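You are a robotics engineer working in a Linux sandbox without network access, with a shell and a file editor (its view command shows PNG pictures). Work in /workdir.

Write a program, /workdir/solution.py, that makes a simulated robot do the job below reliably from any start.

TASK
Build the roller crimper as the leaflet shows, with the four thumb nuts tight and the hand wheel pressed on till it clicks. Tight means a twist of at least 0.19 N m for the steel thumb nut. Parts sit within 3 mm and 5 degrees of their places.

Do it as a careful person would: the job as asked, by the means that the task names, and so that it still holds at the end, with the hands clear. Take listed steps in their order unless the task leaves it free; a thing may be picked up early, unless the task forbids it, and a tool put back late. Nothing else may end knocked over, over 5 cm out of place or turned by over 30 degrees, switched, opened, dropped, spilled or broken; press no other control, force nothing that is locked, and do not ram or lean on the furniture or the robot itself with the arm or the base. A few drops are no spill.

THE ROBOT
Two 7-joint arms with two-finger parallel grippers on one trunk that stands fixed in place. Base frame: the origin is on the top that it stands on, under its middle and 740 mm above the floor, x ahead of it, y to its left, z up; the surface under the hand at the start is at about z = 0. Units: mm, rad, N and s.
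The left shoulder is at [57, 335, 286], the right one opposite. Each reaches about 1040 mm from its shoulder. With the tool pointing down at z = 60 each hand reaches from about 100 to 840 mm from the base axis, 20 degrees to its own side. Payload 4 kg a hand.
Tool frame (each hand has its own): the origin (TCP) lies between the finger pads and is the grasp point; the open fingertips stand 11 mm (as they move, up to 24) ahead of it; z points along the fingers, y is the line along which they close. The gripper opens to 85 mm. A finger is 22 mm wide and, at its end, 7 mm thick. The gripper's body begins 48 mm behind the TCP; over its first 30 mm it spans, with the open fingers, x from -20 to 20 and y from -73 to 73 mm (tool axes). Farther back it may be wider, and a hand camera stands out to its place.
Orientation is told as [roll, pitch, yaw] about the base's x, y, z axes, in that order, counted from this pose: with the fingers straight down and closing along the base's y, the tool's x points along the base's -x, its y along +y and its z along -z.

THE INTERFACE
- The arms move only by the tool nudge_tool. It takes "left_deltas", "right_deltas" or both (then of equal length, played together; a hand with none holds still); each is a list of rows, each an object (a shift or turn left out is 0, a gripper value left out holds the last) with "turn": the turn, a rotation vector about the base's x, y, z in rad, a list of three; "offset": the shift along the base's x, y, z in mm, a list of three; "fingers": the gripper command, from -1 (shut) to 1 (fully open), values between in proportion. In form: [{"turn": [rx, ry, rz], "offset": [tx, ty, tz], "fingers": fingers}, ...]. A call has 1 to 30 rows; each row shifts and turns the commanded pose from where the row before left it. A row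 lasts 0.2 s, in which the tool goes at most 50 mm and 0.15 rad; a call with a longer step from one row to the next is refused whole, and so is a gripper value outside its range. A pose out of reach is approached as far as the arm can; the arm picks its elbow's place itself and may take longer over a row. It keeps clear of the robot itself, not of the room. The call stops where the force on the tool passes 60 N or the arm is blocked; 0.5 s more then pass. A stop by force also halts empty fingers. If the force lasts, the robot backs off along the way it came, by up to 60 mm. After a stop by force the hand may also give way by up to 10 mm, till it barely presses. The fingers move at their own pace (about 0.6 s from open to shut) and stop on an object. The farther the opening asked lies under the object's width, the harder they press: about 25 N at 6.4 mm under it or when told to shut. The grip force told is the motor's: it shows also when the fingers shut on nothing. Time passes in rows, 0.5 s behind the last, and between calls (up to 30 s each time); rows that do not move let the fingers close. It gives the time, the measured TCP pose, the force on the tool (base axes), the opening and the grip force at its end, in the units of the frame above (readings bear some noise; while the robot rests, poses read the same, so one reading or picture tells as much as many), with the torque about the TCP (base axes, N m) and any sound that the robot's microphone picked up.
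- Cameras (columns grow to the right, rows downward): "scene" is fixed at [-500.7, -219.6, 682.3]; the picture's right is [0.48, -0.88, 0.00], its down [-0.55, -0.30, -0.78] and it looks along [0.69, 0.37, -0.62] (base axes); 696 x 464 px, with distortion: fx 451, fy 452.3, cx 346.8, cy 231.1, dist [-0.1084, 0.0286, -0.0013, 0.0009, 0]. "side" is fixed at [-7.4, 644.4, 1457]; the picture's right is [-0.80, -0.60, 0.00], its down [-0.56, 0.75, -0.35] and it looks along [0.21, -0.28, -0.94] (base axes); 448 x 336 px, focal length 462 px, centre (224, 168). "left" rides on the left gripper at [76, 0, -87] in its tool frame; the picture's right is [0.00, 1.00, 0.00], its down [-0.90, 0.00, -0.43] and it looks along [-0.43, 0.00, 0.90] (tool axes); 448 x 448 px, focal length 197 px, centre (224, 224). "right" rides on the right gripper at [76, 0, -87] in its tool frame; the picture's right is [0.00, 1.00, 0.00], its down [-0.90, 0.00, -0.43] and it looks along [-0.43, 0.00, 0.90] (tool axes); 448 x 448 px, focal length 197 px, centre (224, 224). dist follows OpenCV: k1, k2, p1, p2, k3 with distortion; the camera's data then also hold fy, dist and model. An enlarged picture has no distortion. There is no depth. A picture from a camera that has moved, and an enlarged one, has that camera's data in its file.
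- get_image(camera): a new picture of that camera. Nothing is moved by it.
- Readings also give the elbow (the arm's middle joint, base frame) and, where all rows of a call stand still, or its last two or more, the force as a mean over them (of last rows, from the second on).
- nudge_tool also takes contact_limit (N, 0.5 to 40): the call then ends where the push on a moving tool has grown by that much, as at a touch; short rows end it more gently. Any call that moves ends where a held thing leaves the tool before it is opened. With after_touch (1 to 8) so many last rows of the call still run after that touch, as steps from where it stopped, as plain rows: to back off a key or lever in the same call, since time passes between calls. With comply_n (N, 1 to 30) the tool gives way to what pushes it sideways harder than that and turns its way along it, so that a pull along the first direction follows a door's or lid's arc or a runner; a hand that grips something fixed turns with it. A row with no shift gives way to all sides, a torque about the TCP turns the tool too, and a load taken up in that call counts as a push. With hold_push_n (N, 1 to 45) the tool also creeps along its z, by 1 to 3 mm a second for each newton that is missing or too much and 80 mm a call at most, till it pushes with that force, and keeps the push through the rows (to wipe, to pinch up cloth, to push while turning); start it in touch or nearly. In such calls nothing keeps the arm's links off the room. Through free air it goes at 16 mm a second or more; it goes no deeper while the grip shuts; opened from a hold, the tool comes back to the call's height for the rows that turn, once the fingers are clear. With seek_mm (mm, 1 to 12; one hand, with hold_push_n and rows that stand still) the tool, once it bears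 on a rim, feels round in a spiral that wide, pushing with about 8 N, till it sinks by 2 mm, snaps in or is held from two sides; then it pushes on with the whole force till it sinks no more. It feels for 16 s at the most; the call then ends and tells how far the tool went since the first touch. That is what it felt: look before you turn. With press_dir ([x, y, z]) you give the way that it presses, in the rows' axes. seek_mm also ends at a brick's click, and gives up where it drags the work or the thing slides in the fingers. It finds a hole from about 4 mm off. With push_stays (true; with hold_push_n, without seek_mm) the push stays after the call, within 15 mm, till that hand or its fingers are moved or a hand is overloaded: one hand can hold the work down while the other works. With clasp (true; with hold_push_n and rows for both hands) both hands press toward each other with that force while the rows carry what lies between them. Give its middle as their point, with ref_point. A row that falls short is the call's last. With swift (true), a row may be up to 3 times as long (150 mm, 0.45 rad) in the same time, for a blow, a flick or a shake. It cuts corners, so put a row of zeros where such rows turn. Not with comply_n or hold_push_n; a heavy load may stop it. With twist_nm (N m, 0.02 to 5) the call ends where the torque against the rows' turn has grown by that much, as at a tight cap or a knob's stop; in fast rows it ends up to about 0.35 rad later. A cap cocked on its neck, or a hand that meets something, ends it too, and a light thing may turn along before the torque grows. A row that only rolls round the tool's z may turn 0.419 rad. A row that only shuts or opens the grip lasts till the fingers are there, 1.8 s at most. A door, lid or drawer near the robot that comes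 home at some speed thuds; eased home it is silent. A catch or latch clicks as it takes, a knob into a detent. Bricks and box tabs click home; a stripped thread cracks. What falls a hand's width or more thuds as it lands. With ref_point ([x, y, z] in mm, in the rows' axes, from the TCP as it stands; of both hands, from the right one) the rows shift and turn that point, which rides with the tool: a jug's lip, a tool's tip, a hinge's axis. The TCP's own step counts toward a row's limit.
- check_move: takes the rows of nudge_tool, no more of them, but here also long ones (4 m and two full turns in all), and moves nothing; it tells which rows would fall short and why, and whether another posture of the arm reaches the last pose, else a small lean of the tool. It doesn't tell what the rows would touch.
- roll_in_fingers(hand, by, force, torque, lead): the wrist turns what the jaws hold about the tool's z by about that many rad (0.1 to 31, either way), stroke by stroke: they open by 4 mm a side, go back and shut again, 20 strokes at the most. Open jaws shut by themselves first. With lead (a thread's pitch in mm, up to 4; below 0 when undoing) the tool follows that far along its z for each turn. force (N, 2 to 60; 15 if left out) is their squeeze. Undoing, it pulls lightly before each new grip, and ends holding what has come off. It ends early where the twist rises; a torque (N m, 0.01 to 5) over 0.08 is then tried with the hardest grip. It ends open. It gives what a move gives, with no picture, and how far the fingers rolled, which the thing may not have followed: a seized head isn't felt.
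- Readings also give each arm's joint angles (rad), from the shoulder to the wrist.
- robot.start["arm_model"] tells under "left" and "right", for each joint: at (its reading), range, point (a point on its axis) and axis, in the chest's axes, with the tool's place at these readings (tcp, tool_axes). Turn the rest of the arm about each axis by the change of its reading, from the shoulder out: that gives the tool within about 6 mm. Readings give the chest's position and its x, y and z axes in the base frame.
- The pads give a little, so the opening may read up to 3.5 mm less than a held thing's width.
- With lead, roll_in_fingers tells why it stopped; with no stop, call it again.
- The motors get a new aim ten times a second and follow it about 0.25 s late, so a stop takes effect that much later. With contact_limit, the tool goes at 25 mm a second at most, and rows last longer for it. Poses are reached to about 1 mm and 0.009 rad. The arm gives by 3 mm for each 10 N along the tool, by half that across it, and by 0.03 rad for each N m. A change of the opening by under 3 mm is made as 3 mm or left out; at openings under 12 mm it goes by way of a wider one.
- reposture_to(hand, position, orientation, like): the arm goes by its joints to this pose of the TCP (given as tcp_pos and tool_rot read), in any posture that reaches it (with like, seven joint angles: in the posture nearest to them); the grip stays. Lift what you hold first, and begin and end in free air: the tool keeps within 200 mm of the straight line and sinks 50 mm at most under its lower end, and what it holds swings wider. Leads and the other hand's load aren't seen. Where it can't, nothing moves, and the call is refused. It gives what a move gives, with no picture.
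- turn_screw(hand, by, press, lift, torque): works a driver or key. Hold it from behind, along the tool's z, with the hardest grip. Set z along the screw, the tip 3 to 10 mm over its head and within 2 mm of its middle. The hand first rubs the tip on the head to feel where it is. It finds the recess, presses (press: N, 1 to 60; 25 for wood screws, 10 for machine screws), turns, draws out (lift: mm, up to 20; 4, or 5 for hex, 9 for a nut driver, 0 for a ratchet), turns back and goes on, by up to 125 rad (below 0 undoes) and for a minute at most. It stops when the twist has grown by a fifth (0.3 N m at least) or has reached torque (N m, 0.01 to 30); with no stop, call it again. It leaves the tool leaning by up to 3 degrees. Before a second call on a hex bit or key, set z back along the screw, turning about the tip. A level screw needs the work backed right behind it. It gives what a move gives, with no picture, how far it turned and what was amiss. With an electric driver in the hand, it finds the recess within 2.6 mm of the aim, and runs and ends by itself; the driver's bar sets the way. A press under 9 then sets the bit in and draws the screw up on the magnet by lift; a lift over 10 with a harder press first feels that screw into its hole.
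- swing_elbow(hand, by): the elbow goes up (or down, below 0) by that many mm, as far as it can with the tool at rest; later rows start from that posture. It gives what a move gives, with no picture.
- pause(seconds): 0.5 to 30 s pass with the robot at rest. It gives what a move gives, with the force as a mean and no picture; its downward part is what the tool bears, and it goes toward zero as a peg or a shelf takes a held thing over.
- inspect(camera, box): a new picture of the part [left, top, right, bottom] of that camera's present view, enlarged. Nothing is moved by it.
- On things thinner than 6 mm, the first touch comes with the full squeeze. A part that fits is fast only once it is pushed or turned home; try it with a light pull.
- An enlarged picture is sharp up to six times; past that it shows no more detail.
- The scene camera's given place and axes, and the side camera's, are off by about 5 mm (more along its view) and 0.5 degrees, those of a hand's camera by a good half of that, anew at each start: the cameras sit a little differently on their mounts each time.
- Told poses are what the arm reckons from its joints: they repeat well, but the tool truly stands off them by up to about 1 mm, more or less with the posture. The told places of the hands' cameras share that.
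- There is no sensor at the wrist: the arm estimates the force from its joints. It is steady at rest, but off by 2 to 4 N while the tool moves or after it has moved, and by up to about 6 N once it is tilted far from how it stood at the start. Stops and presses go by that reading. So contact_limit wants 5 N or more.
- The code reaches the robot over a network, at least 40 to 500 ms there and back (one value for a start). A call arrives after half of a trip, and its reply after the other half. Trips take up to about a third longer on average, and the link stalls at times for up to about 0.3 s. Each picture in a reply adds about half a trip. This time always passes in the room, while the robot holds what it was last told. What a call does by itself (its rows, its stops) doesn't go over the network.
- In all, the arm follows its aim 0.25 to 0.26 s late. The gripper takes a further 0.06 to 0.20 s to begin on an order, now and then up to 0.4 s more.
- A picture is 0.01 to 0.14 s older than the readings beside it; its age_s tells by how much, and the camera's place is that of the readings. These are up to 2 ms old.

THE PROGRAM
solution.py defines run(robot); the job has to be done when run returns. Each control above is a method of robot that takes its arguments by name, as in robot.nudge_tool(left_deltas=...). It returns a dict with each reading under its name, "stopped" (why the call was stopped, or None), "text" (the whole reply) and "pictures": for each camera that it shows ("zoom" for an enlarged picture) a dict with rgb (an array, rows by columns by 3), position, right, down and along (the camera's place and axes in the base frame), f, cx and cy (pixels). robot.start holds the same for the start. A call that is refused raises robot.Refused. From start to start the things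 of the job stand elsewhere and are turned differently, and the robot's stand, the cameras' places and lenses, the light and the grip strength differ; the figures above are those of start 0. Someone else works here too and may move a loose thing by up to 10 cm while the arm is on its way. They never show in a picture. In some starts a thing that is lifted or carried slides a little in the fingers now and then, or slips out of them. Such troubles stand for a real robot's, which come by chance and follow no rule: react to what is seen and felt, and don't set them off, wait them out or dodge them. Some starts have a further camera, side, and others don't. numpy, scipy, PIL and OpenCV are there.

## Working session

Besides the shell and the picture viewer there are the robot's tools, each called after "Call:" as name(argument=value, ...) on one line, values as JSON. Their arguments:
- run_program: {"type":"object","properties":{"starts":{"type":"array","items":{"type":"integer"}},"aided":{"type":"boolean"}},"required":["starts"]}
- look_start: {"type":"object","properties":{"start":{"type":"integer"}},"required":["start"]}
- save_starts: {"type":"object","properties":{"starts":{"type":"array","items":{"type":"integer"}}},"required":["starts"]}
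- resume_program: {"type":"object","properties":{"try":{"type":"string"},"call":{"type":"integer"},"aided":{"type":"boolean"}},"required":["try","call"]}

Start 0 reads:
time_s: 0.0
left_tcp_pos: [411.8, 629.8, 298.1]
left_tool_rot: [0.0, 0.0, 0.0]
left_wrist_force: [0.0, 0.0, 0.0]
left_ft_torque: [0.0, 0.0, 0.0]
left_grip_width: 85.1
left_grip_force: 0.1
left_joint angles: [-0.564, 0.379, 0.213, 1.421, -0.08, 1.351, -2.361]
left_elbow: [188.8, 417.9, 676.0]
right_tcp_pos: [371.5, 58.8, 272.4]
right_tool_rot: [0.0, 0.0, 0.0]
right_wrist_force: [0.0, 0.0, 0.0]
right_ft_torque: [0.0, 0.0, 0.0]
right_grip_width: 85.1
right_grip_force: 0.1
right_joint angles: [0.901, 0.476, 0.014, 1.344, -0.007, 1.321, 2.255]
right_elbow: [184.0, -182.1, 659.8]
chest position: [0.0, -0.0, 285.8]
chest axes: [[1.0, 0.0004, 0.0], [-0.0004, 1.0, 0.0], [0.0, 0.0, 1.0]]
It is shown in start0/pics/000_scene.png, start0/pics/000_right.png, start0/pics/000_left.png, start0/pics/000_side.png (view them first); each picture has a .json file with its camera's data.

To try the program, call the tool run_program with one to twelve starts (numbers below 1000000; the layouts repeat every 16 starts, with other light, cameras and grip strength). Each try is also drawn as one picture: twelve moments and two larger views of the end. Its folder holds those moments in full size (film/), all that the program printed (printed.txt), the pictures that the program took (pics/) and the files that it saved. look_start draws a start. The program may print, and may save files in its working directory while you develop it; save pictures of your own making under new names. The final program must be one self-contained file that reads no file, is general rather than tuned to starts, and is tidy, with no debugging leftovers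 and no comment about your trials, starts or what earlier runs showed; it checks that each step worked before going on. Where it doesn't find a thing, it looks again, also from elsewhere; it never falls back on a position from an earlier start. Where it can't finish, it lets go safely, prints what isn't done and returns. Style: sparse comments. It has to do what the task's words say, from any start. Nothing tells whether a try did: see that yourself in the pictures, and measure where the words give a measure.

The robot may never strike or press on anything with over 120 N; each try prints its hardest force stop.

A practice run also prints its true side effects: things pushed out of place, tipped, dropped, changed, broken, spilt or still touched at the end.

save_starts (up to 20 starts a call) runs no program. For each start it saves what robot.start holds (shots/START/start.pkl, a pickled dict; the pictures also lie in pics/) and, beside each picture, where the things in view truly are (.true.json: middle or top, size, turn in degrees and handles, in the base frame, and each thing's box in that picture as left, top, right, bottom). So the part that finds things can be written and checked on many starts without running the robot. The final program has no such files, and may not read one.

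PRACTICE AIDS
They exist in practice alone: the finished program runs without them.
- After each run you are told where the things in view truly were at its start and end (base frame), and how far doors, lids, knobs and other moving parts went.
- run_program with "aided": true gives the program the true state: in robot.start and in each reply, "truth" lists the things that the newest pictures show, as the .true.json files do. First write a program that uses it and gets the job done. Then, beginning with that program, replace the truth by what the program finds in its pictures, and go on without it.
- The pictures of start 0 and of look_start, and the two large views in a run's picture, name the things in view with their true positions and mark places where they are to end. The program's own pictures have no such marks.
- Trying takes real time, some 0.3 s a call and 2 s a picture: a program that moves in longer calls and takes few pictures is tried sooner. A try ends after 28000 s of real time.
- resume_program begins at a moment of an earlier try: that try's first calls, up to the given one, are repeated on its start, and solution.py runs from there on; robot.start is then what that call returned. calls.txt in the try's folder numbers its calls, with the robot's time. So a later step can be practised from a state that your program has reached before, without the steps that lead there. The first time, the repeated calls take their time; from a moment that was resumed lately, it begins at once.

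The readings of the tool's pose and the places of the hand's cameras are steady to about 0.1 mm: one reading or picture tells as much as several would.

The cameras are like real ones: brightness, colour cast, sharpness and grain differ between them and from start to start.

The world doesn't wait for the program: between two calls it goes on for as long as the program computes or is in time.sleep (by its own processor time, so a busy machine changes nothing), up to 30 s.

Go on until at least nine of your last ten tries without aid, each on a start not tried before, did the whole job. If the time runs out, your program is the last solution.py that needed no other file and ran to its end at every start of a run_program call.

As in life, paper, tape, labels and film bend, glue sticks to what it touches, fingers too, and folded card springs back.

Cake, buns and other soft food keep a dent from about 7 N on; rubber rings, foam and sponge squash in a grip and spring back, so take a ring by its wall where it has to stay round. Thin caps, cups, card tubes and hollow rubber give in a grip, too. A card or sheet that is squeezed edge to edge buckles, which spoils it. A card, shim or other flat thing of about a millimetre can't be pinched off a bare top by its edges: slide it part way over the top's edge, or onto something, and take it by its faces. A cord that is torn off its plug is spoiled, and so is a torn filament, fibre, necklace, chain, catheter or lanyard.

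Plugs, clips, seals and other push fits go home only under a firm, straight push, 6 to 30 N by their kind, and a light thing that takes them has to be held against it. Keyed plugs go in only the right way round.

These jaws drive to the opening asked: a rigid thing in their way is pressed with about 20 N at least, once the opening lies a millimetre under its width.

```bash
cd /workdir; ls -laR . | head -50; cat start0/pics/*.json; nproc; free -g; python3 -V
```

```text
.:
total 16
drwxr-xr-x  4 agent agent 4096 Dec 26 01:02 .
drwxr-xr-x 22 root  root  4096 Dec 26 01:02 ..
drwxr-xr-x  2 agent agent 4096 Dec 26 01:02 pics
drwxr-xr-x  3 agent agent 4096 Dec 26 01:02 start0

./pics:
total 8
drwxr-xr-x 2 agent agent 4096 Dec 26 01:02 .
drwxr-xr-x 4 agent agent 4096 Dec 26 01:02 ..

./start0:
total 12
drwxr-xr-x 3 agent agent 4096 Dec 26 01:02 .
drwxr-xr-x 4 agent agent 4096 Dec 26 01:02 ..
drwxr-xr-x 2 agent agent 4096 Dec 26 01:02 pics

./start0/pics:
total 1320
drwxr-xr-x 2 agent agent   4096 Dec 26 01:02 .
drwxr-xr-x 3 agent agent   4096 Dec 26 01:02 ..
-rw-r--r-- 1 agent agent    193 Jan  1  1970 000_left.json
-rw-r--r-- 1 agent agent 253529 Jan  1  1970 000_left.png
-rw-r--r-- 1 agent agent    193 Jan  1  1970 000_right.json
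-rw-r--r-- 1 agent agent 302422 Jan  1  1970 000_right.png
-rw-r--r-- 1 agent agent    275 Jan  1  1970 000_scene.json
-rw-r--r-- 1 agent agent 537137 Jan  1  1970 000_scene.png
-rw-r--r-- 1 agent agent    196 Jan  1  1970 000_side.json
-rw-r--r-- 1 agent agent 228506 Jan  1  1970 000_side.png
{"position": [335.4, 628.7, 384.2], "right": [-0.0015, 1.0, -0.0001], "down": [0.9025, 0.0014, 0.4306], "along": [0.4306, 0.0007, -0.9025], "f": 196.6, "cx": 224.0, "cy": 224.0, "age_s": 0.024}{"position": [295.0, 57.8, 359.8], "right": [-0.0012, 1.0, -0.0012], "down": [0.9027, 0.0017, 0.4304], "along": [0.4304, -0.0006, -0.9027], "f": 196.6, "cx": 224.0, "cy": 224.0, "age_s": 0.043}{"position": [-500.7, -219.6, 682.3], "right": [0.476, -0.8795, 0.0], "down": [-0.5454, -0.2952, -0.7845], "along": [0.6899, 0.3734, -0.6201], "f": 451.0, "cx": 346.8, "cy": 231.1, "fy": 452.3, "dist": [-0.1084, 0.0286, -0.0013, 0.0009, 0], "model": "radial", "age_s": 0.083}{"position": [-7.4, 644.4, 1457.0], "right": [-0.7993, -0.6009, 0.0], "down": [-0.5619, 0.7475, -0.3543], "along": [0.2129, -0.2832, -0.9351], "f": 461.6, "cx": 224.0, "cy": 168.0, "age_s": 0.122}2
               total        used        free      shared  buff/cache   available
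Mem:               3           0           3           0           0           3
Swap:              0           0           0
Python 3.13.15
```

View /workdir/start0/pics/000_scene.png

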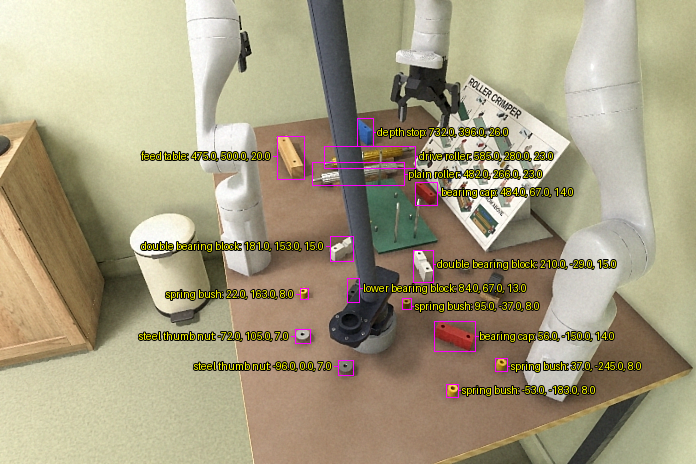

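View /workdir/start0/pics/000_right.png

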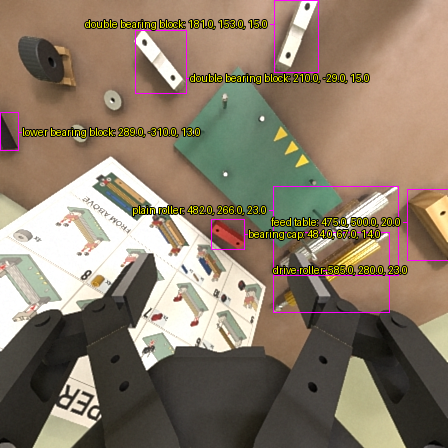

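View /workdir/start0/pics/000_left.png

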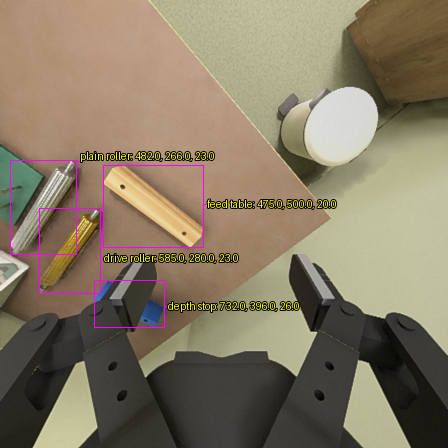

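View /workdir/start0/pics/000_side.png

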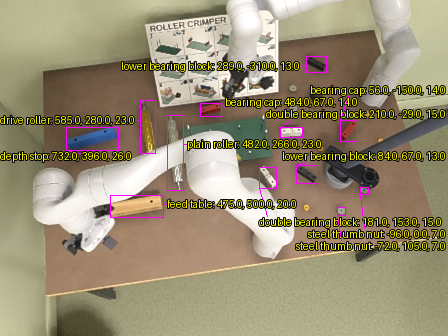

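Call:
save_starts(starts=[0,1,2,3,4,5,6,7,8,9,10,11,12,13,14,15])

```text
shots/0: start.pkl, pics/000_scene.true.json, pics/000_right.true.json, pics/000_left.true.json, pics/000_side.true.json
shots/1: start.pkl, pics/000_scene.true.json, pics/000_right.true.json, pics/000_left.true.json, pics/000_side.true.json
shots/2: start.pkl, pics/000_scene.true.json, pics/000_right.true.json, pics/000_left.true.json, pics/000_side.true.json
shots/3: start.pkl, pics/000_scene.true.json, pics/000_right.true.json, pics/000_left.true.json, pics/000_side.true.json
shots/4: start.pkl, pics/000_scene.true.json, pics/000_right.true.json, pics/000_left.true.json, pics/000_side.true.json
shots/5: start.pkl, pics/000_scene.true.json, pics/000_right.true.json, pics/000_left.true.json, pics/000_side.true.json
shots/6: start.pkl, pics/000_scene.true.json, pics/000_right.true.json, pics/000_left.true.json, pics/000_side.true.json
shots/7: start.pkl, pics/000_scene.true.json, pics/000_right.true.json, pics/000_left.true.json, pics/000_side.true.json
shots/8: start.pkl, pics/000_scene.true.json, pics/000_right.true.json, pics/000_left.true.json, pics/000_side.true.json
shots/9: start.pkl, pics/000_scene.true.json, pics/000_right.true.json, pics/000_left.true.json, pics/000_side.true.json
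shots/10: start.pkl, pics/000_scene.true.json, pics/000_right.true.json, pics/000_left.true.json, pics/000_side.true.json
shots/11: start.pkl, pics/000_scene.true.json, pics/000_right.true.json, pics/000_left.true.json, pics/000_side.true.json
shots/12: start.pkl, pics/000_scene.true.json, pics/000_right.true.json, pics/000_left.true.json, pics/000_side.true.json
shots/13: start.pkl, pics/000_scene.true.json, pics/000_right.true.json, pics/000_left.true.json, pics/000_side.true.json
shots/14: start.pkl, pics/000_scene.true.json, pics/000_right.true.json, pics/000_left.true.json, pics/000_side.true.json
shots/15: start.pkl, pics/000_scene.true.json, pics/000_right.true.json, pics/000_left.true.json, pics/000_side.true.json
```

Call:
look_start(start=1)

```text
time_s: 0.0
left_tcp_pos: [511.8, 438.6, 269.5]
left_tool_rot: [0.0, 0.0, -0.002]
left_wrist_force: [0.0, 0.0, 0.0]
left_ft_torque: [0.0, 0.0, 0.0]
left_grip_width: 85.1
left_grip_force: 0.2
left_joint angles: [0.302, 0.482, 0.846, 1.494, -0.367, 1.33, -2.564]
left_elbow: [253.0, 277.9, 655.9]
right_tcp_pos: [372.9, -54.4, 327.3]
right_tool_rot: [0.002, -0.002, 0.0]
right_wrist_force: [0.0, 0.0, 0.0]
right_ft_torque: [0.0, 0.0, 0.0]
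right_grip_width: 85.1
right_grip_force: 0.1
right_joint angles: [0.576, 0.267, -0.19, 1.487, 0.051, 1.391, 2.372]
right_elbow: [155.1, -274.9, 691.9]
chest position: [-0.2, 0.1, 285.8]
chest axes: [[1.0, 0.0, 0.0], [0.0, 1.0, 0.0], [0.0, 0.0, 1.0]]
pictures: runs/002_start1/pics/000_scene.png, runs/002_start1/pics/000_right.png, runs/002_start1/pics/000_left.png, runs/002_start1/pics/000_side.png
```

```bash
cd /workdir; for c in scene side left right; do cat shots/0/pics/000_$c.true.json; echo; done; ls shots/0/pics; python3 -c "
import pickle
s=pickle.load(open('shots/0/start.pkl','rb'))
for k,v in s.items():
    if k=='pictures':
        for c,p in v.items(): print(c,{a:(b if a!='rgb' else b.shape) for a,b in p.items()})
    else: print(k,':',v)
"; pip list 2>/dev/null
```

```text
{"time_s": 0.0, "things": [{"name": "lower bearing block", "centre": [84.0, 67.0, 13.0], "size": [18.0, 70.0, 26.0], "yaw": 91.0, "tilt": 0, "foot_top_z": [0.0, 26.0], "box": [347, 278, 359, 302]}, {"name": "lower bearing block", "centre": [289.0, -310.0, 13.0], "size": [18.0, 70.0, 26.0], "yaw": -86.0, "tilt": 0, "foot_top_z": [0.0, 26.0]}, {"name": "plain roller", "centre": [482.0, 266.0, 23.0], "size": [29.0, 29.0, 272.0], "yaw": -135.0, "tilt": 90, "foot_top_z": [9.0, 38.0], "box": [312, 162, 404, 185]}, {"name": "double bearing block", "centre": [210.0, -29.0, 15.0], "size": [18.0, 70.0, 30.0], "yaw": -49.0, "tilt": 0, "foot_top_z": [0.0, 30.0], "box": [413, 250, 433, 282]}, {"name": "double bearing block", "centre": [181.0, 153.0, 15.0], "size": [18.0, 70.0, 30.0], "yaw": 70.0, "tilt": 0, "foot_top_z": [0.0, 30.0], "box": [330, 236, 353, 261]}, {"name": "drive roller", "centre": [585.0, 280.0, 23.0], "size": [29.0, 29.0, 292.0], "yaw": -133.0, "tilt": 90, "foot_top_z": [9.0, 38.0],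 "box": [324, 146, 415, 168]}, {"name": "bearing cap", "centre": [484.0, 67.0, 14.0], "size": [18.0, 70.0, 28.0], "yaw": 143.0, "tilt": 0, "foot_top_z": [0.0, 28.0], "box": [415, 182, 437, 205]}, {"name": "bearing cap", "centre": [56.0, -150.0, 14.0], "size": [18.0, 70.0, 28.0], "yaw": -1.0, "tilt": 0, "foot_top_z": [0.0, 28.0], "box": [434, 321, 475, 351]}, {"name": "spring bush", "centre": [22.0, 163.0, 8.0], "size": [16.0, 16.0, 16.0], "yaw": -7.0, "tilt": 0, "foot_top_z": [0.0, 16.0], "box": [300, 288, 308, 299]}, {"name": "spring bush", "centre": [37.0, -245.0, 8.0], "size": [16.0, 16.0, 16.0], "yaw": 126.0, "tilt": 0, "foot_top_z": [0.0, 16.0], "box": [495, 358, 507, 371]}, {"name": "spring bush", "centre": [-53.0, -183.0, 8.0], "size": [16.0, 16.0, 16.0], "yaw": -48.0, "tilt": 0, "foot_top_z": [0.0, 16.0], "box": [446, 384, 458, 397]}, {"name": "spring bush", "centre": [95.0, -37.0, 8.0], "size": [16.0, 16.0, 16.0], "yaw": -28.0, "tilt": 0, "foot_top_z": [0.0, 16.0], "box": [402, 298, 411, 309]}, {"name": "feed table", "centre": [475.0, 500.0, 20.0], "size": [200.0, 36.0, 40.0], "yaw": -133.0, "tilt": 0, "foot_top_z": [0.0, 40.0], "box": [277, 136, 304, 179]}, {"name": "depth stop", "centre": [732.0, 396.0, 26.0], "size": [160.0, 18.0, 52.0], "yaw": 54.0, "tilt": 0, "foot_top_z": [0.0, 52.0], "box": [357, 118, 373, 146]}, {"name": "steel thumb nut", "centre": [-96.0, 0.0, 7.0], "size": [25.0, 25.0, 14.0], "yaw": -41.0, "tilt": 0, "foot_top_z": [0.0, 14.0], "box": [338, 360, 353, 375]}, {"name": "steel thumb nut", "centre": [-72.0, 105.0, 7.0], "size": [25.0, 25.0, 14.0], "yaw": -161.0, "tilt": 0, "foot_top_z": [0.0, 14.0], "box": [295, 329, 310, 343]}]}
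{"time_s": 0.0, "things": [{"name": "lower bearing block", "centre": [84.0, 67.0, 13.0], "size": [18.0, 70.0, 26.0], "yaw": 91.0, "tilt": 0, "foot_top_z": [0.0, 26.0], "box": [296, 165, 317, 183]}, {"name": "lower bearing block", "centre": [289.0, -310.0, 13.0], "size": [18.0, 70.0, 26.0], "yaw": -86.0, "tilt": 0, "foot_top_z": [0.0, 26.0], "box": [306, 56, 326, 72]}, {"name": "plain roller", "centre": [482.0, 266.0, 23.0], "size": [29.0, 29.0, 272.0], "yaw": -135.0, "tilt": 90, "foot_top_z": [9.0, 38.0], "box": [167, 115, 183, 190]}, {"name": "double bearing block", "centre": [210.0, -29.0, 15.0], "size": [18.0, 70.0, 30.0], "yaw": -49.0, "tilt": 0, "foot_top_z": [0.0, 30.0], "box": [280, 127, 302, 137]}, {"name": "double bearing block", "centre": [181.0, 153.0, 15.0], "size": [18.0, 70.0, 30.0], "yaw": 70.0, "tilt": 0, "foot_top_z": [0.0, 30.0], "box": [259, 167, 276, 188]}, {"name": "drive roller", "centre": [585.0, 280.0, 23.0], "size": [29.0, 29.0, 292.0], "yaw": -133.0, "tilt": 90, "foot_top_z": [9.0, 38.0], "box": [140, 100, 155, 153]}, {"name": "bearing cap", "centre": [484.0, 67.0, 14.0], "size": [18.0, 70.0, 28.0], "yaw": 143.0, "tilt": 0, "foot_top_z": [0.0, 28.0], "box": [200, 103, 221, 116]}, {"name": "bearing cap", "centre": [56.0, -150.0, 14.0], "size": [18.0, 70.0, 28.0], "yaw": -1.0, "tilt": 0, "foot_top_z": [0.0, 28.0], "box": [340, 120, 357, 141]}, {"name": "spring bush", "centre": [22.0, 163.0, 8.0], "size": [16.0, 16.0, 16.0], "yaw": -7.0, "tilt": 0, "foot_top_z": [0.0, 16.0]}, {"name": "spring bush", "centre": [37.0, -245.0, 8.0], "size": [16.0, 16.0, 16.0], "yaw": 126.0, "tilt": 0, "foot_top_z": [0.0, 16.0]}, {"name": "spring bush", "centre": [-53.0, -183.0, 8.0], "size": [16.0, 16.0, 16.0], "yaw": -48.0, "tilt": 0, "foot_top_z": [0.0, 16.0]}, {"name":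 "spring bush", "centre": [95.0, -37.0, 8.0], "size": [16.0, 16.0, 16.0], "yaw": -28.0, "tilt": 0, "foot_top_z": [0.0, 16.0]}, {"name": "feed table", "centre": [475.0, 500.0, 20.0], "size": [200.0, 36.0, 40.0], "yaw": -133.0, "tilt": 0, "foot_top_z": [0.0, 40.0], "box": [110, 195, 163, 217]}, {"name": "depth stop", "centre": [732.0, 396.0, 26.0], "size": [160.0, 18.0, 52.0], "yaw": 54.0, "tilt": 0, "foot_top_z": [0.0, 52.0], "box": [66, 127, 118, 150]}, {"name": "steel thumb nut", "centre": [-96.0, 0.0, 7.0], "size": [25.0, 25.0, 14.0], "yaw": -41.0, "tilt": 0, "foot_top_z": [0.0, 14.0], "box": [360, 187, 368, 194]}, {"name": "steel thumb nut", "centre": [-72.0, 105.0, 7.0], "size": [25.0, 25.0, 14.0], "yaw": -161.0, "tilt": 0, "foot_top_z": [0.0, 14.0], "box": [337, 207, 345, 215]}]}
{"time_s": 0.0, "things": [{"name": "lower bearing block", "centre": [84.0, 67.0, 13.0], "size": [18.0, 70.0, 26.0], "yaw": 91.0, "tilt": 0, "foot_top_z": [0.0, 26.0]}, {"name": "lower bearing block", "centre": [289.0, -310.0, 13.0], "size": [18.0, 70.0, 26.0], "yaw": -86.0, "tilt": 0, "foot_top_z": [0.0, 26.0]}, {"name": "plain roller", "centre": [482.0, 266.0, 23.0], "size": [29.0, 29.0, 272.0], "yaw": -135.0, "tilt": 90, "foot_top_z": [9.0, 38.0], "box": [10, 160, 76, 254]}, {"name": "double bearing block", "centre": [210.0, -29.0, 15.0], "size": [18.0, 70.0, 30.0], "yaw": -49.0, "tilt": 0, "foot_top_z": [0.0, 30.0]}, {"name": "double bearing block", "centre": [181.0, 153.0, 15.0], "size": [18.0, 70.0, 30.0], "yaw": 70.0, "tilt": 0, "foot_top_z": [0.0, 30.0]}, {"name": "drive roller", "centre": [585.0, 280.0, 23.0], "size": [29.0, 29.0, 292.0], "yaw": -133.0, "tilt": 90, "foot_top_z": [9.0, 38.0], "box": [39, 208, 100, 293]}, {"name": "bearing cap", "centre": [484.0, 67.0, 14.0], "size":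 [18.0, 70.0, 28.0], "yaw": 143.0, "tilt": 0, "foot_top_z": [0.0, 28.0]}, {"name": "bearing cap", "centre": [56.0, -150.0, 14.0], "size": [18.0, 70.0, 28.0], "yaw": -1.0, "tilt": 0, "foot_top_z": [0.0, 28.0]}, {"name": "spring bush", "centre": [22.0, 163.0, 8.0], "size": [16.0, 16.0, 16.0], "yaw": -7.0, "tilt": 0, "foot_top_z": [0.0, 16.0]}, {"name": "spring bush", "centre": [37.0, -245.0, 8.0], "size": [16.0, 16.0, 16.0], "yaw": 126.0, "tilt": 0, "foot_top_z": [0.0, 16.0]}, {"name": "spring bush", "centre": [-53.0, -183.0, 8.0], "size": [16.0, 16.0, 16.0], "yaw": -48.0, "tilt": 0, "foot_top_z": [0.0, 16.0]}, {"name": "spring bush", "centre": [95.0, -37.0, 8.0], "size": [16.0, 16.0, 16.0], "yaw": -28.0, "tilt": 0, "foot_top_z": [0.0, 16.0]}, {"name": "feed table", "centre": [475.0, 500.0, 20.0], "size": [200.0, 36.0, 40.0], "yaw": -133.0, "tilt": 0, "foot_top_z": [0.0, 40.0], "box": [103, 165, 203, 247]}, {"name": "depth stop", "centre": [732.0, 396.0, 26.0], "size": [160.0, 18.0, 52.0], "yaw": 54.0, "tilt": 0, "foot_top_z": [0.0, 52.0], "box": [94, 280, 164, 327]}, {"name": "steel thumb nut", "centre": [-96.0, 0.0, 7.0], "size": [25.0, 25.0, 14.0], "yaw": -41.0, "tilt": 0, "foot_top_z": [0.0, 14.0]}, {"name": "steel thumb nut", "centre": [-72.0, 105.0, 7.0], "size": [25.0, 25.0, 14.0], "yaw": -161.0, "tilt": 0, "foot_top_z": [0.0, 14.0]}]}
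{"time_s": 0.0, "things": [{"name": "lower bearing block", "centre": [84.0, 67.0, 13.0], "size": [18.0, 70.0, 26.0], "yaw": 91.0, "tilt": 0, "foot_top_z": [0.0, 26.0]}, {"name": "lower bearing block", "centre": [289.0, -310.0, 13.0], "size": [18.0, 70.0, 26.0], "yaw": -86.0, "tilt": 0, "foot_top_z": [0.0, 26.0], "box": [0, 112, 18, 150]}, {"name": "plain roller", "centre": [482.0, 266.0, 23.0], "size": [29.0, 29.0, 272.0], "yaw": -135.0, "tilt": 90, "foot_top_z": [9.0, 38.0], "box": [273, 186, 398, 275]}, {"name": "double bearing block", "centre": [210.0, -29.0, 15.0], "size": [18.0, 70.0, 30.0], "yaw": -49.0, "tilt": 0, "foot_top_z": [0.0, 30.0], "box": [135, 30, 186, 93]}, {"name": "double bearing block", "centre": [181.0, 153.0, 15.0], "size": [18.0, 70.0, 30.0], "yaw": 70.0, "tilt": 0, "foot_top_z": [0.0, 30.0], "box": [274, 0, 318, 72]}, {"name": "drive roller", "centre": [585.0, 280.0, 23.0], "size": [29.0, 29.0, 292.0], "yaw": -133.0, "tilt": 90, "foot_top_z": [9.0, 38.0], "box": [273, 232, 389, 312]}, {"name": "bearing cap", "centre": [484.0, 67.0, 14.0], "size": [18.0, 70.0, 28.0], "yaw": 143.0, "tilt": 0, "foot_top_z": [0.0, 28.0], "box": [211, 219, 244, 249]}, {"name": "bearing cap", "centre": [56.0, -150.0, 14.0], "size": [18.0, 70.0, 28.0], "yaw": -1.0, "tilt": 0, "foot_top_z": [0.0, 28.0]}, {"name": "spring bush", "centre": [22.0, 163.0, 8.0], "size": [16.0, 16.0, 16.0], "yaw": -7.0, "tilt": 0, "foot_top_z": [0.0, 16.0]}, {"name": "spring bush", "centre": [37.0, -245.0, 8.0], "size": [16.0, 16.0, 16.0], "yaw": 126.0, "tilt": 0, "foot_top_z": [0.0, 16.0]}, {"name": "spring bush", "centre": [-53.0, -183.0, 8.0], "size": [16.0, 16.0, 16.0], "yaw": -48.0, "tilt": 0, "foot_top_z": [0.0, 16.0]}, {"name": "spring bush", "centre": [95.0, -37.0, 8.0], "size": [16.0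, 16.0, 16.0], "yaw": -28.0, "tilt": 0, "foot_top_z": [0.0, 16.0]}, {"name": "feed table", "centre": [475.0, 500.0, 20.0], "size": [200.0, 36.0, 40.0], "yaw": -133.0, "tilt": 0, "foot_top_z": [0.0, 40.0], "box": [407, 189, 448, 260]}, {"name": "depth stop", "centre": [732.0, 396.0, 26.0], "size": [160.0, 18.0, 52.0], "yaw": 54.0, "tilt": 0, "foot_top_z": [0.0, 52.0]}, {"name": "steel thumb nut", "centre": [-96.0, 0.0, 7.0], "size": [25.0, 25.0, 14.0], "yaw": -41.0, "tilt": 0, "foot_top_z": [0.0, 14.0]}, {"name": "steel thumb nut", "centre": [-72.0, 105.0, 7.0], "size": [25.0, 25.0, 14.0], "yaw": -161.0, "tilt": 0, "foot_top_z": [0.0, 14.0]}]}
000_left.json
000_left.png
000_left.true.json
000_right.json
000_right.png
000_right.true.json
000_scene.json
000_scene.png
000_scene.true.json
000_side.json
000_side.png
000_side.true.json
stopped : None
text : time_s: 0.0
left_tcp_pos: [411.8, 629.8, 298.1]
left_tool_rot: [0.0, 0.0, 0.0]
left_wrist_force: [0.0, 0.0, 0.0]
left_ft_torque: [0.0, 0.0, 0.0]
left_grip_width: 85.1
left_grip_force: 0.1
left_joint angles: [-0.564, 0.379, 0.213, 1.421, -0.08, 1.351, -2.361]
left_elbow: [188.8, 417.9, 676.0]
right_tcp_pos: [371.5, 58.8, 272.4]
right_tool_rot: [0.0, 0.0, 0.0]
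right_wrist_force: [0.0, 0.0, 0.0]
right_ft_torque: [0.0, 0.0, 0.0]
right_grip_width: 85.1
right_grip_force: 0.1
right_joint angles: [0.901, 0.476, 0.014, 1.344, -0.007, 1.321, 2.255]
right_elbow: [184.0, -182.1, 659.8]
chest position: [0.0, -0.0, 285.8]
chest axes: [[1.0, 0.0004, 0.0], [-0.0004, 1.0, 0.0], [0.0, 0.0, 1.0]]
time_s : 0.0
left_tcp_pos : [411.8, 629.8, 298.1]
left_tool_rot : [0.0, 0.0, 0.0]
left_wrist_force : [0.0, 0.0, 0.0]
left_ft_torque : [0.0, 0.0, 0.0]
left_grip_width : 85.1
left_grip_force : 0.1
left_joint angles : [-0.564, 0.379, 0.213, 1.421, -0.08, 1.351, -2.361]
left_elbow : [188.8, 417.9, 676.0]
right_tcp_pos : [371.5, 58.8, 272.4]
right_tool_rot : [0.0, 0.0, 0.0]
right_wrist_force : [0.0, 0.0, 0.0]
right_ft_torque : [0.0, 0.0, 0.0]
right_grip_width : 85.1
right_grip_force : 0.1
right_joint angles : [0.901, 0.476, 0.014, 1.344, -0.007, 1.321, 2.255]
right_elbow : [184.0, -182.1, 659.8]
chest position : [0.0, -0.0, 285.8]
chest axes : [[1.0, 0.0004, 0.0], [-0.0004, 1.0, 0.0], [0.0, 0.0, 1.0]]
scene {'position': array([-500.7, -219.6,  682.3]), 'right': array([ 0.476 , -0.8795,  0.    ]), 'down': array([-0.5454, -0.2952, -0.7845]), 'along': array([ 0.6899,  0.3734, -0.6201]), 'f': 451.0, 'cx': 346.8, 'cy': 231.1, 'fy': 452.3, 'dist': array([-0.1084,  0.0286, -0.0013,  0.0009,  0.    ]), 'model': 'radial', 'age_s': 0.083, 'rgb': (464, 696, 3)}
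right {'position': array([295. ,  57.8, 359.8]), 'right': array([-0.0012,  1.    , -0.0012]), 'down': array([0.9027, 0.0017, 0.4304]), 'along': array([ 4.304e-01, -6.000e-04, -9.027e-01]), 'f': 196.6, 'cx': 224.0, 'cy': 224.0, 'age_s': 0.043, 'rgb': (448, 448, 3)}
left {'position': array([335.4, 628.7, 384.2]), 'right': array([-1.5e-03,  1.0e+00, -1.0e-04]), 'down': array([0.9025, 0.0014, 0.4306]), 'along': array([ 4.306e-01,  7.000e-04, -9.025e-01]), 'f': 196.6, 'cx': 224.0, 'cy': 224.0, 'age_s': 0.024, 'rgb': (448, 448, 3)}
side {'position': array([  -7.4,  644.4, 1457. ]), 'right': array([-0.7993, -0.6009,  0.    ]), 'down': array([-0.5619,  0.7475, -0.3543]), 'along': array([ 0.2129, -0.2832, -0.9351]), 'f': 461.6, 'cx': 224.0, 'cy': 168.0, 'age_s': 0.122, 'rgb': (336, 448, 3)}
arm_model : {'left': {'at': [-0.56461, 0.37786, 0.21328, 1.42017, -0.07959, 1.35123, -2.36143], 'range': [[-3.05433, 3.05433], [-2.19911, 2.19911], [-3.05433, 3.05433], [0.03491, 2.53073], [-3.05433, 3.05433], [-2.04204, 2.04204], [-3.05433, 3.05433]], 'point': [[60.0, 330.0, -128.3], [57.1, 334.5, 0.0], [119.3, 381.5, 195.6], [189.3, 418.4, 390.6], [338.2, 557.0, 344.9], [411.8, 629.6, 321.9], [412.0, 629.7, 154.4]], 'axis': [[0.0, 0.0, -1.0], [-0.5351, 0.8448, 0.0], [0.3117, 0.1974, 0.9294], [-0.6892, 0.7204, 0.0781], [0.6935, 0.687, -0.2171], [-0.7037, 0.7105, 0.0005], [0.0002, 0.0008, -1.0]], 'slides': [False, False, False, False, False, False, False], 'tcp': [412.0, 629.8, 12.4], 'tool_axes': [[-1.0, -0.0003, -0.0002], [-0.0003, 1.0, 0.0008], [0.0002, 0.0008, -1.0]]}, 'right': {'at': [0.90146, 0.477, 0.01466, 1.34321, -0.00681, 1.32156, 2.25514], 'range': [[-3.05433, 3.05433], [-2.19911, 2.19911], [-3.05433, 3.05433], [0.03491, 2.53073], [-3.05433, 3.05433], [-2.04204, 2.04204], [-3.05433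, 3.05433]], 'point': [[60.0, -330.0, -128.3], [64.2, -333.3, 0.0], [129.2, -261.5, 186.9], [184.2, -181.8, 373.8], [306.9, -21.2, 322.3], [371.6, 58.5, 296.2], [371.5, 58.5, 128.7]], 'axis': [[0.0, 0.0, 1.0], [-0.7842, 0.6205, 0.0], [-0.2849, -0.3601, -0.8883], [-0.7761, 0.6306, -0.0067], [-0.6124, -0.751, 0.2468], [-0.775, 0.6319, -0.0001], [0.0, 0.0002, 1.0]], 'slides': [False, False, False, False, False, False, False], 'tcp': [371.5, 58.5, -13.3], 'tool_axes': [[-1.0, -0.0003, 0.0], [-0.0003, 1.0, -0.0002], [0.0, -0.0002, -1.0]]}}
```

View /workdir/runs/002_start1/pics/000_scene.png

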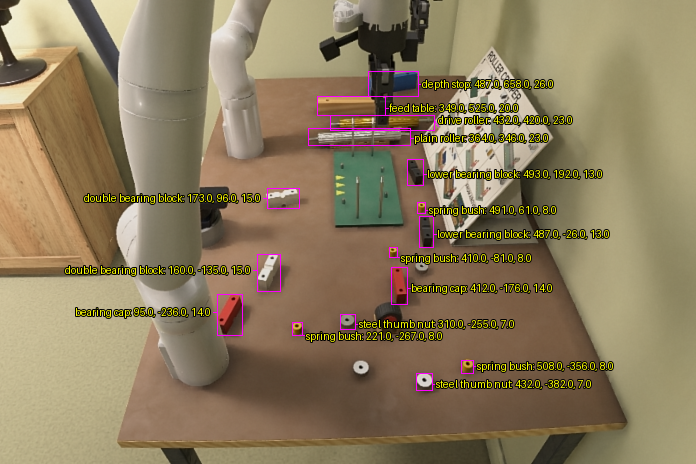

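View /workdir/runs/002_start1/pics/000_side.png

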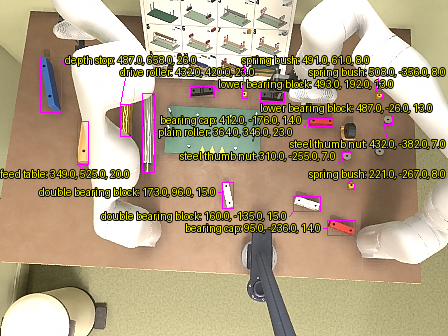

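```bash
cd /workdir; mkdir -p tmp; cat > tmp/mont.py <<'E'
import pickle,numpy as np,cv2
S=[pickle.load(open(f'shots/{i}/start.pkl','rb')) for i in range(16)]
for k in range(4):
    ims=[S[i]['pictures']['scene']['rgb'] for i in range(4*k,4*k+4)]
    ims=[cv2.resize(im,(696,464)) for im in ims]
    m=np.vstack([np.hstack(ims[:2]),np.hstack(ims[2:])])
    cv2.imwrite(f'tmp/scene{k}.png',m[...,::-1])
for k in range(2):
    ims=[cv2.resize(S[i]['pictures']['side']['rgb'],(448,336)) for i in range(8*k,8*k+8)]
    m=np.vstack([np.hstack(ims[:3]),np.hstack(ims[3:6]),np.hstack(ims[6:]+[ims[0]*0])])
    cv2.imwrite(f'tmp/side{k}.png',m[...,::-1])
for i,s in enumerate(S):
    print(i,s['left_tcp_pos'],s['right_tcp_pos'],s['chest position'],[(c,p['rgb'].shape,np.round(p['position']),p['f']) for c,p in s['pictures'].items() if c in('scene','side')],s['pictures']['left']['f'],s['pictures']['right']['f'])
    print('   ',s['arm_model']['left']['point'][0],s['arm_model']['right']['point'][0],s['left_joint angles'],s['right_joint angles'])
E
python3 tmp/mont.py; python3 -c "
import cv2,scipy,numpy,PIL; print(cv2.__version__,scipy.__version__,numpy.__version__,PIL.__version__)"; python3 -c "import matplotlib" ; python3 -c "import torch"; python3 -c "import sklearn"; which gcc g++ cc
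```

```text
0 [411.8, 629.8, 298.1] [371.5, 58.8, 272.4] [0.0, -0.0, 285.8] [('scene', (464, 696, 3), array([-501., -220.,  682.]), 451.0), ('side', (336, 448, 3), array([  -7.,  644., 1457.]), 461.6)] 196.6 196.6
    [60.0, 330.0, -128.3] [60.0, -330.0, -128.3] [-0.564, 0.379, 0.213, 1.421, -0.08, 1.351, -2.361] [0.901, 0.476, 0.014, 1.344, -0.007, 1.321, 2.255]
1 [511.8, 438.6, 269.5] [372.9, -54.4, 327.3] [-0.2, 0.1, 285.8] [('scene', (464, 696, 3), array([ 297., -799.,  723.]), 493.4), ('side', (336, 448, 3), array([   4.,  105., 1243.]), 417.2)] 196.6 196.6
    [60.0, 330.0, -128.3] [60.0, -330.0, -128.3] [0.302, 0.482, 0.846, 1.494, -0.367, 1.33, -2.564] [0.576, 0.267, -0.19, 1.487, 0.051, 1.391, 2.372]
2 [430.1, 162.2, 264.3] [492.1, -231.4, 249.0] [-0.1, -0.1, 285.8] [('scene', (464, 696, 3), array([ 584., -897.,  962.]), 566.0), ('side', (336, 448, 3), array([ -54.,  -16., 1142.]), 405.4)] 196.6 196.6
    [60.0, 330.0, -128.3] [60.0, -330.0, -128.3] [-0.127, 0.37, -0.761, 1.656, 0.269, 1.223, 2.45] [-0.415, 0.574, -1.031, 1.567, 0.506, 1.29, 2.452]
3 [434.9, 149.4, 348.1] [496.0, -224.0, 302.8] [-0.1, 0.1, 285.7] [('scene', (464, 696, 3), array([-190., -274.,  982.]), 416.0), ('side', (336, 448, 3), array([ 524.,  107., 1514.]), 461.6)] 196.6 196.6
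    [60.0, 330.0, -128.3] [60.0, -330.0, -128.3] [0.023, 0.302, -0.59, 1.422, 0.168, 1.468, 2.534] [-0.41, 0.559, -1.098, 1.426, 0.496, 1.454, 2.459]
4 [419.1, 187.5, 261.3] [433.1, -155.6, 267.5] [0.1, 0.1, 285.7] [('scene', (464, 696, 3), array([ 318., -857.,  402.]), 487.3), ('side', (336, 448, 3), array([ -282., -1442.,   786.]), 461.6)] 196.6 196.6
    [60.0, 330.0, -128.3] [60.0, -330.0, -128.3] [-0.103, 0.293, -0.616, 1.726, 0.18, 1.18, 2.58] [-0.073, 0.368, -0.707, 1.634, 0.251, 1.232, 2.457]
5 [416.3, 195.7, 333.1] [494.4, -227.6, 297.1] [0.0, -0.0, 286.0] [('scene', (464, 696, 3), array([ 132., -848.,  377.]), 518.6), ('side', (336, 448, 3), array([-104., -498.,  836.]), 388.4)] 196.6 196.6
    [60.0, 330.0, -128.3] [60.0, -330.0, -128.3] [-0.052, 0.206, -0.508, 1.571, 0.101, 1.391, 2.676] [-0.442, 0.578, -1.147, 1.449, 0.525, 1.449, 2.436]
6 [408.0, 359.3, 289.7] [456.7, -54.3, 277.7] [0.1, 0.1, 285.6] [('scene', (464, 696, 3), array([-530.,  141.,  720.]), 479.3), ('side', (336, 448, 3), array([ 297.,  294., 1180.]), 387.4)] 196.6 196.6
    [60.0, 330.0, -128.3] [60.0, -330.0, -128.3] [1.957, -0.637, 1.417, 1.812, 0.632, 1.468, 2.491] [0.454, 0.454, -0.237, 1.382, 0.106, 1.319, 2.447]
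7 [518.4, 353.3, 250.7] [365.1, -92.3, 344.2] [0.0, -0.1, 285.9] [('scene', (464, 696, 3), array([ 407., -732.,  705.]), 477.6), ('side', (336, 448, 3), array([-187.,  307., 1547.]), 461.6)] 196.6 196.6
    [60.0, 330.0, -128.3] [60.0, -330.0, -128.3] [0.548, 0.513, 0.941, 1.559, -0.426, 1.288, -2.69] [0.454, 0.194, -0.258, 1.529, 0.054, 1.426, 2.426]
8 [374.4, -36.9, 251.6] [415.7, -499.9, 306.8] [0.1, -0.0, 285.7] [('scene', (464, 696, 3), array([-739., -963., 1456.]), 566.0), ('side', (336, 448, 3), array([ 466.,  110., 1502.]), 461.6)] 196.6 196.6
    [60.0, 330.0, -128.3] [60.0, -330.0, -128.3] [0.784, 0.464, -0.119, 1.442, 0.056, 1.241, 2.234] [0.11, 0.241, 0.716, 1.635, -0.164, 1.323, -2.508]
9 [428.2, 167.2, 297.6] [499.6, -214.7, 297.1] [-0.0, -0.1, 285.9] [('scene', (464, 696, 3), array([ 194., -796.,  690.]), 496.1), ('side', (336, 448, 3), array([ -18.,  -66., 1144.]), 397.0)] 196.6 196.6
    [60.0, 330.0, -128.3] [60.0, -330.0, -128.3] [-0.113, 0.318, -0.71, 1.593, 0.213, 1.311, 2.513] [-0.379, 0.574, -1.087, 1.419, 0.504, 1.445, 2.44]
10 [415.4, 196.8, 288.0] [434.1, -149.9, 266.0] [-0.0, 0.2, 285.9] [('scene', (464, 696, 3), array([ 269., -607.,  784.]), 451.4), ('side', (336, 448, 3), array([ 15., 867., 784.]), 319.1)] 196.6 196.6
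    [60.0, 330.0, -128.3] [60.0, -330.0, -128.3] [-0.096, 0.241, -0.565, 1.688, 0.134, 1.253, 2.644] [-0.059, 0.38, -0.71, 1.625, 0.262, 1.236, 2.44]
11 [444.9, 503.7, 279.0] [374.6, 36.7, 273.2] [0.0, 0.1, 285.9] [('scene', (464, 696, 3), array([ 295., -561.,  882.]), 449.9), ('side', (336, 448, 3), array([-296., -406.,  882.]), 374.4)] 196.6 196.6
    [60.0, 330.0, -128.3] [60.0, -330.0, -128.3] [0.009, 0.321, 0.593, 1.611, -0.187, 1.265, -2.525] [0.869, 0.442, 0.016, 1.398, -0.007, 1.302, 2.288]
12 [460.2, 290.2, 276.3] [456.6, -53.2, 240.8] [-0.0, -0.1, 286.0] [('scene', (464, 696, 3), array([-263.,  657.,  880.]), 467.8), ('side', (336, 448, 3), array([-235.,  148., 1449.]), 461.6)] 196.6 196.6
    [60.0, 330.0, -128.3] [60.0, -330.0, -128.3] [-0.731, 0.583, -1.332, 1.637, 0.576, 1.382, 2.464] [0.387, 0.496, -0.346, 1.456, 0.171, 1.22, 2.388]
13 [390.7, 462.7, 345.5] [375.4, 24.9, 280.9] [0.1, -0.1, 285.7] [('scene', (464, 696, 3), array([ 480., -562.,  893.]), 464.6), ('side', (336, 448, 3), array([ -46.,   35., 1187.]), 397.1)] 196.6 196.6
    [60.0, 330.0, -128.3] [60.0, -330.0, -128.3] [0.408, 0.131, 0.922, 1.642, -0.106, 1.422, -2.616] [0.836, 0.417, -0.009, 1.412, 0.003, 1.312, 2.297]
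14 [418.9, 188.6, 282.4] [414.3, -200.3, 342.0] [-0.1, -0.2, 285.7] [('scene', (464, 696, 3), array([ -49., -363.,  980.]), 423.0), ('side', (336, 448, 3), array([ 613.,   16., 1134.]), 410.4)] 196.6 196.6
    [60.0, 330.0, -128.3] [60.0, -330.0, -128.3] [-0.141, 0.279, -0.665, 1.679, 0.183, 1.244, 2.583] [-0.463, 0.316, -1.094, 1.548, 0.283, 1.447, 2.494]
15 [436.4, 324.3, 317.3] [450.4, -93.0, 319.2] [0.1, 0.0, 285.7] [('scene', (464, 696, 3), array([ 457., -684.,  757.]), 446.4), ('side', (336, 448, 3), array([ -699., -1330.,  1563.]), 461.6)] 196.6 196.6
    [60.0, 330.0, -128.3] [60.0, -330.0, -128.3] [-0.908, 0.684, -1.655, 1.613, 0.682, 1.592, 2.386] [0.281, 0.387, -0.398, 1.368, 0.148, 1.415, 2.466]
4.12.0 1.16.1 2.3.5 12.3.0Traceback (most recent call last):
  File "<string>", line 1, in <module>
    import matplotlib
ModuleNotFoundError: No module named 'matplotlib'
Traceback (most recent call last):
  File "<string>", line 1, in <module>
    import torch
ModuleNotFoundError: No module named 'torch'
Traceback (most recent call last):
  File "<string>", line 1, in <module>
    import sklearn
ModuleNotFoundError: No module named 'sklearn'
which: no gcc in (/usr/local/sbin:/usr/local/bin:/usr/sbin:/usr/bin:/sbin:/bin)
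which: no g++ in (/usr/local/sbin:/usr/local/bin:/usr/sbin:/usr/bin:/sbin:/bin)
which: no cc in (/usr/local/sbin:/usr/local/bin:/usr/sbin:/usr/bin:/sbin:/bin)
```

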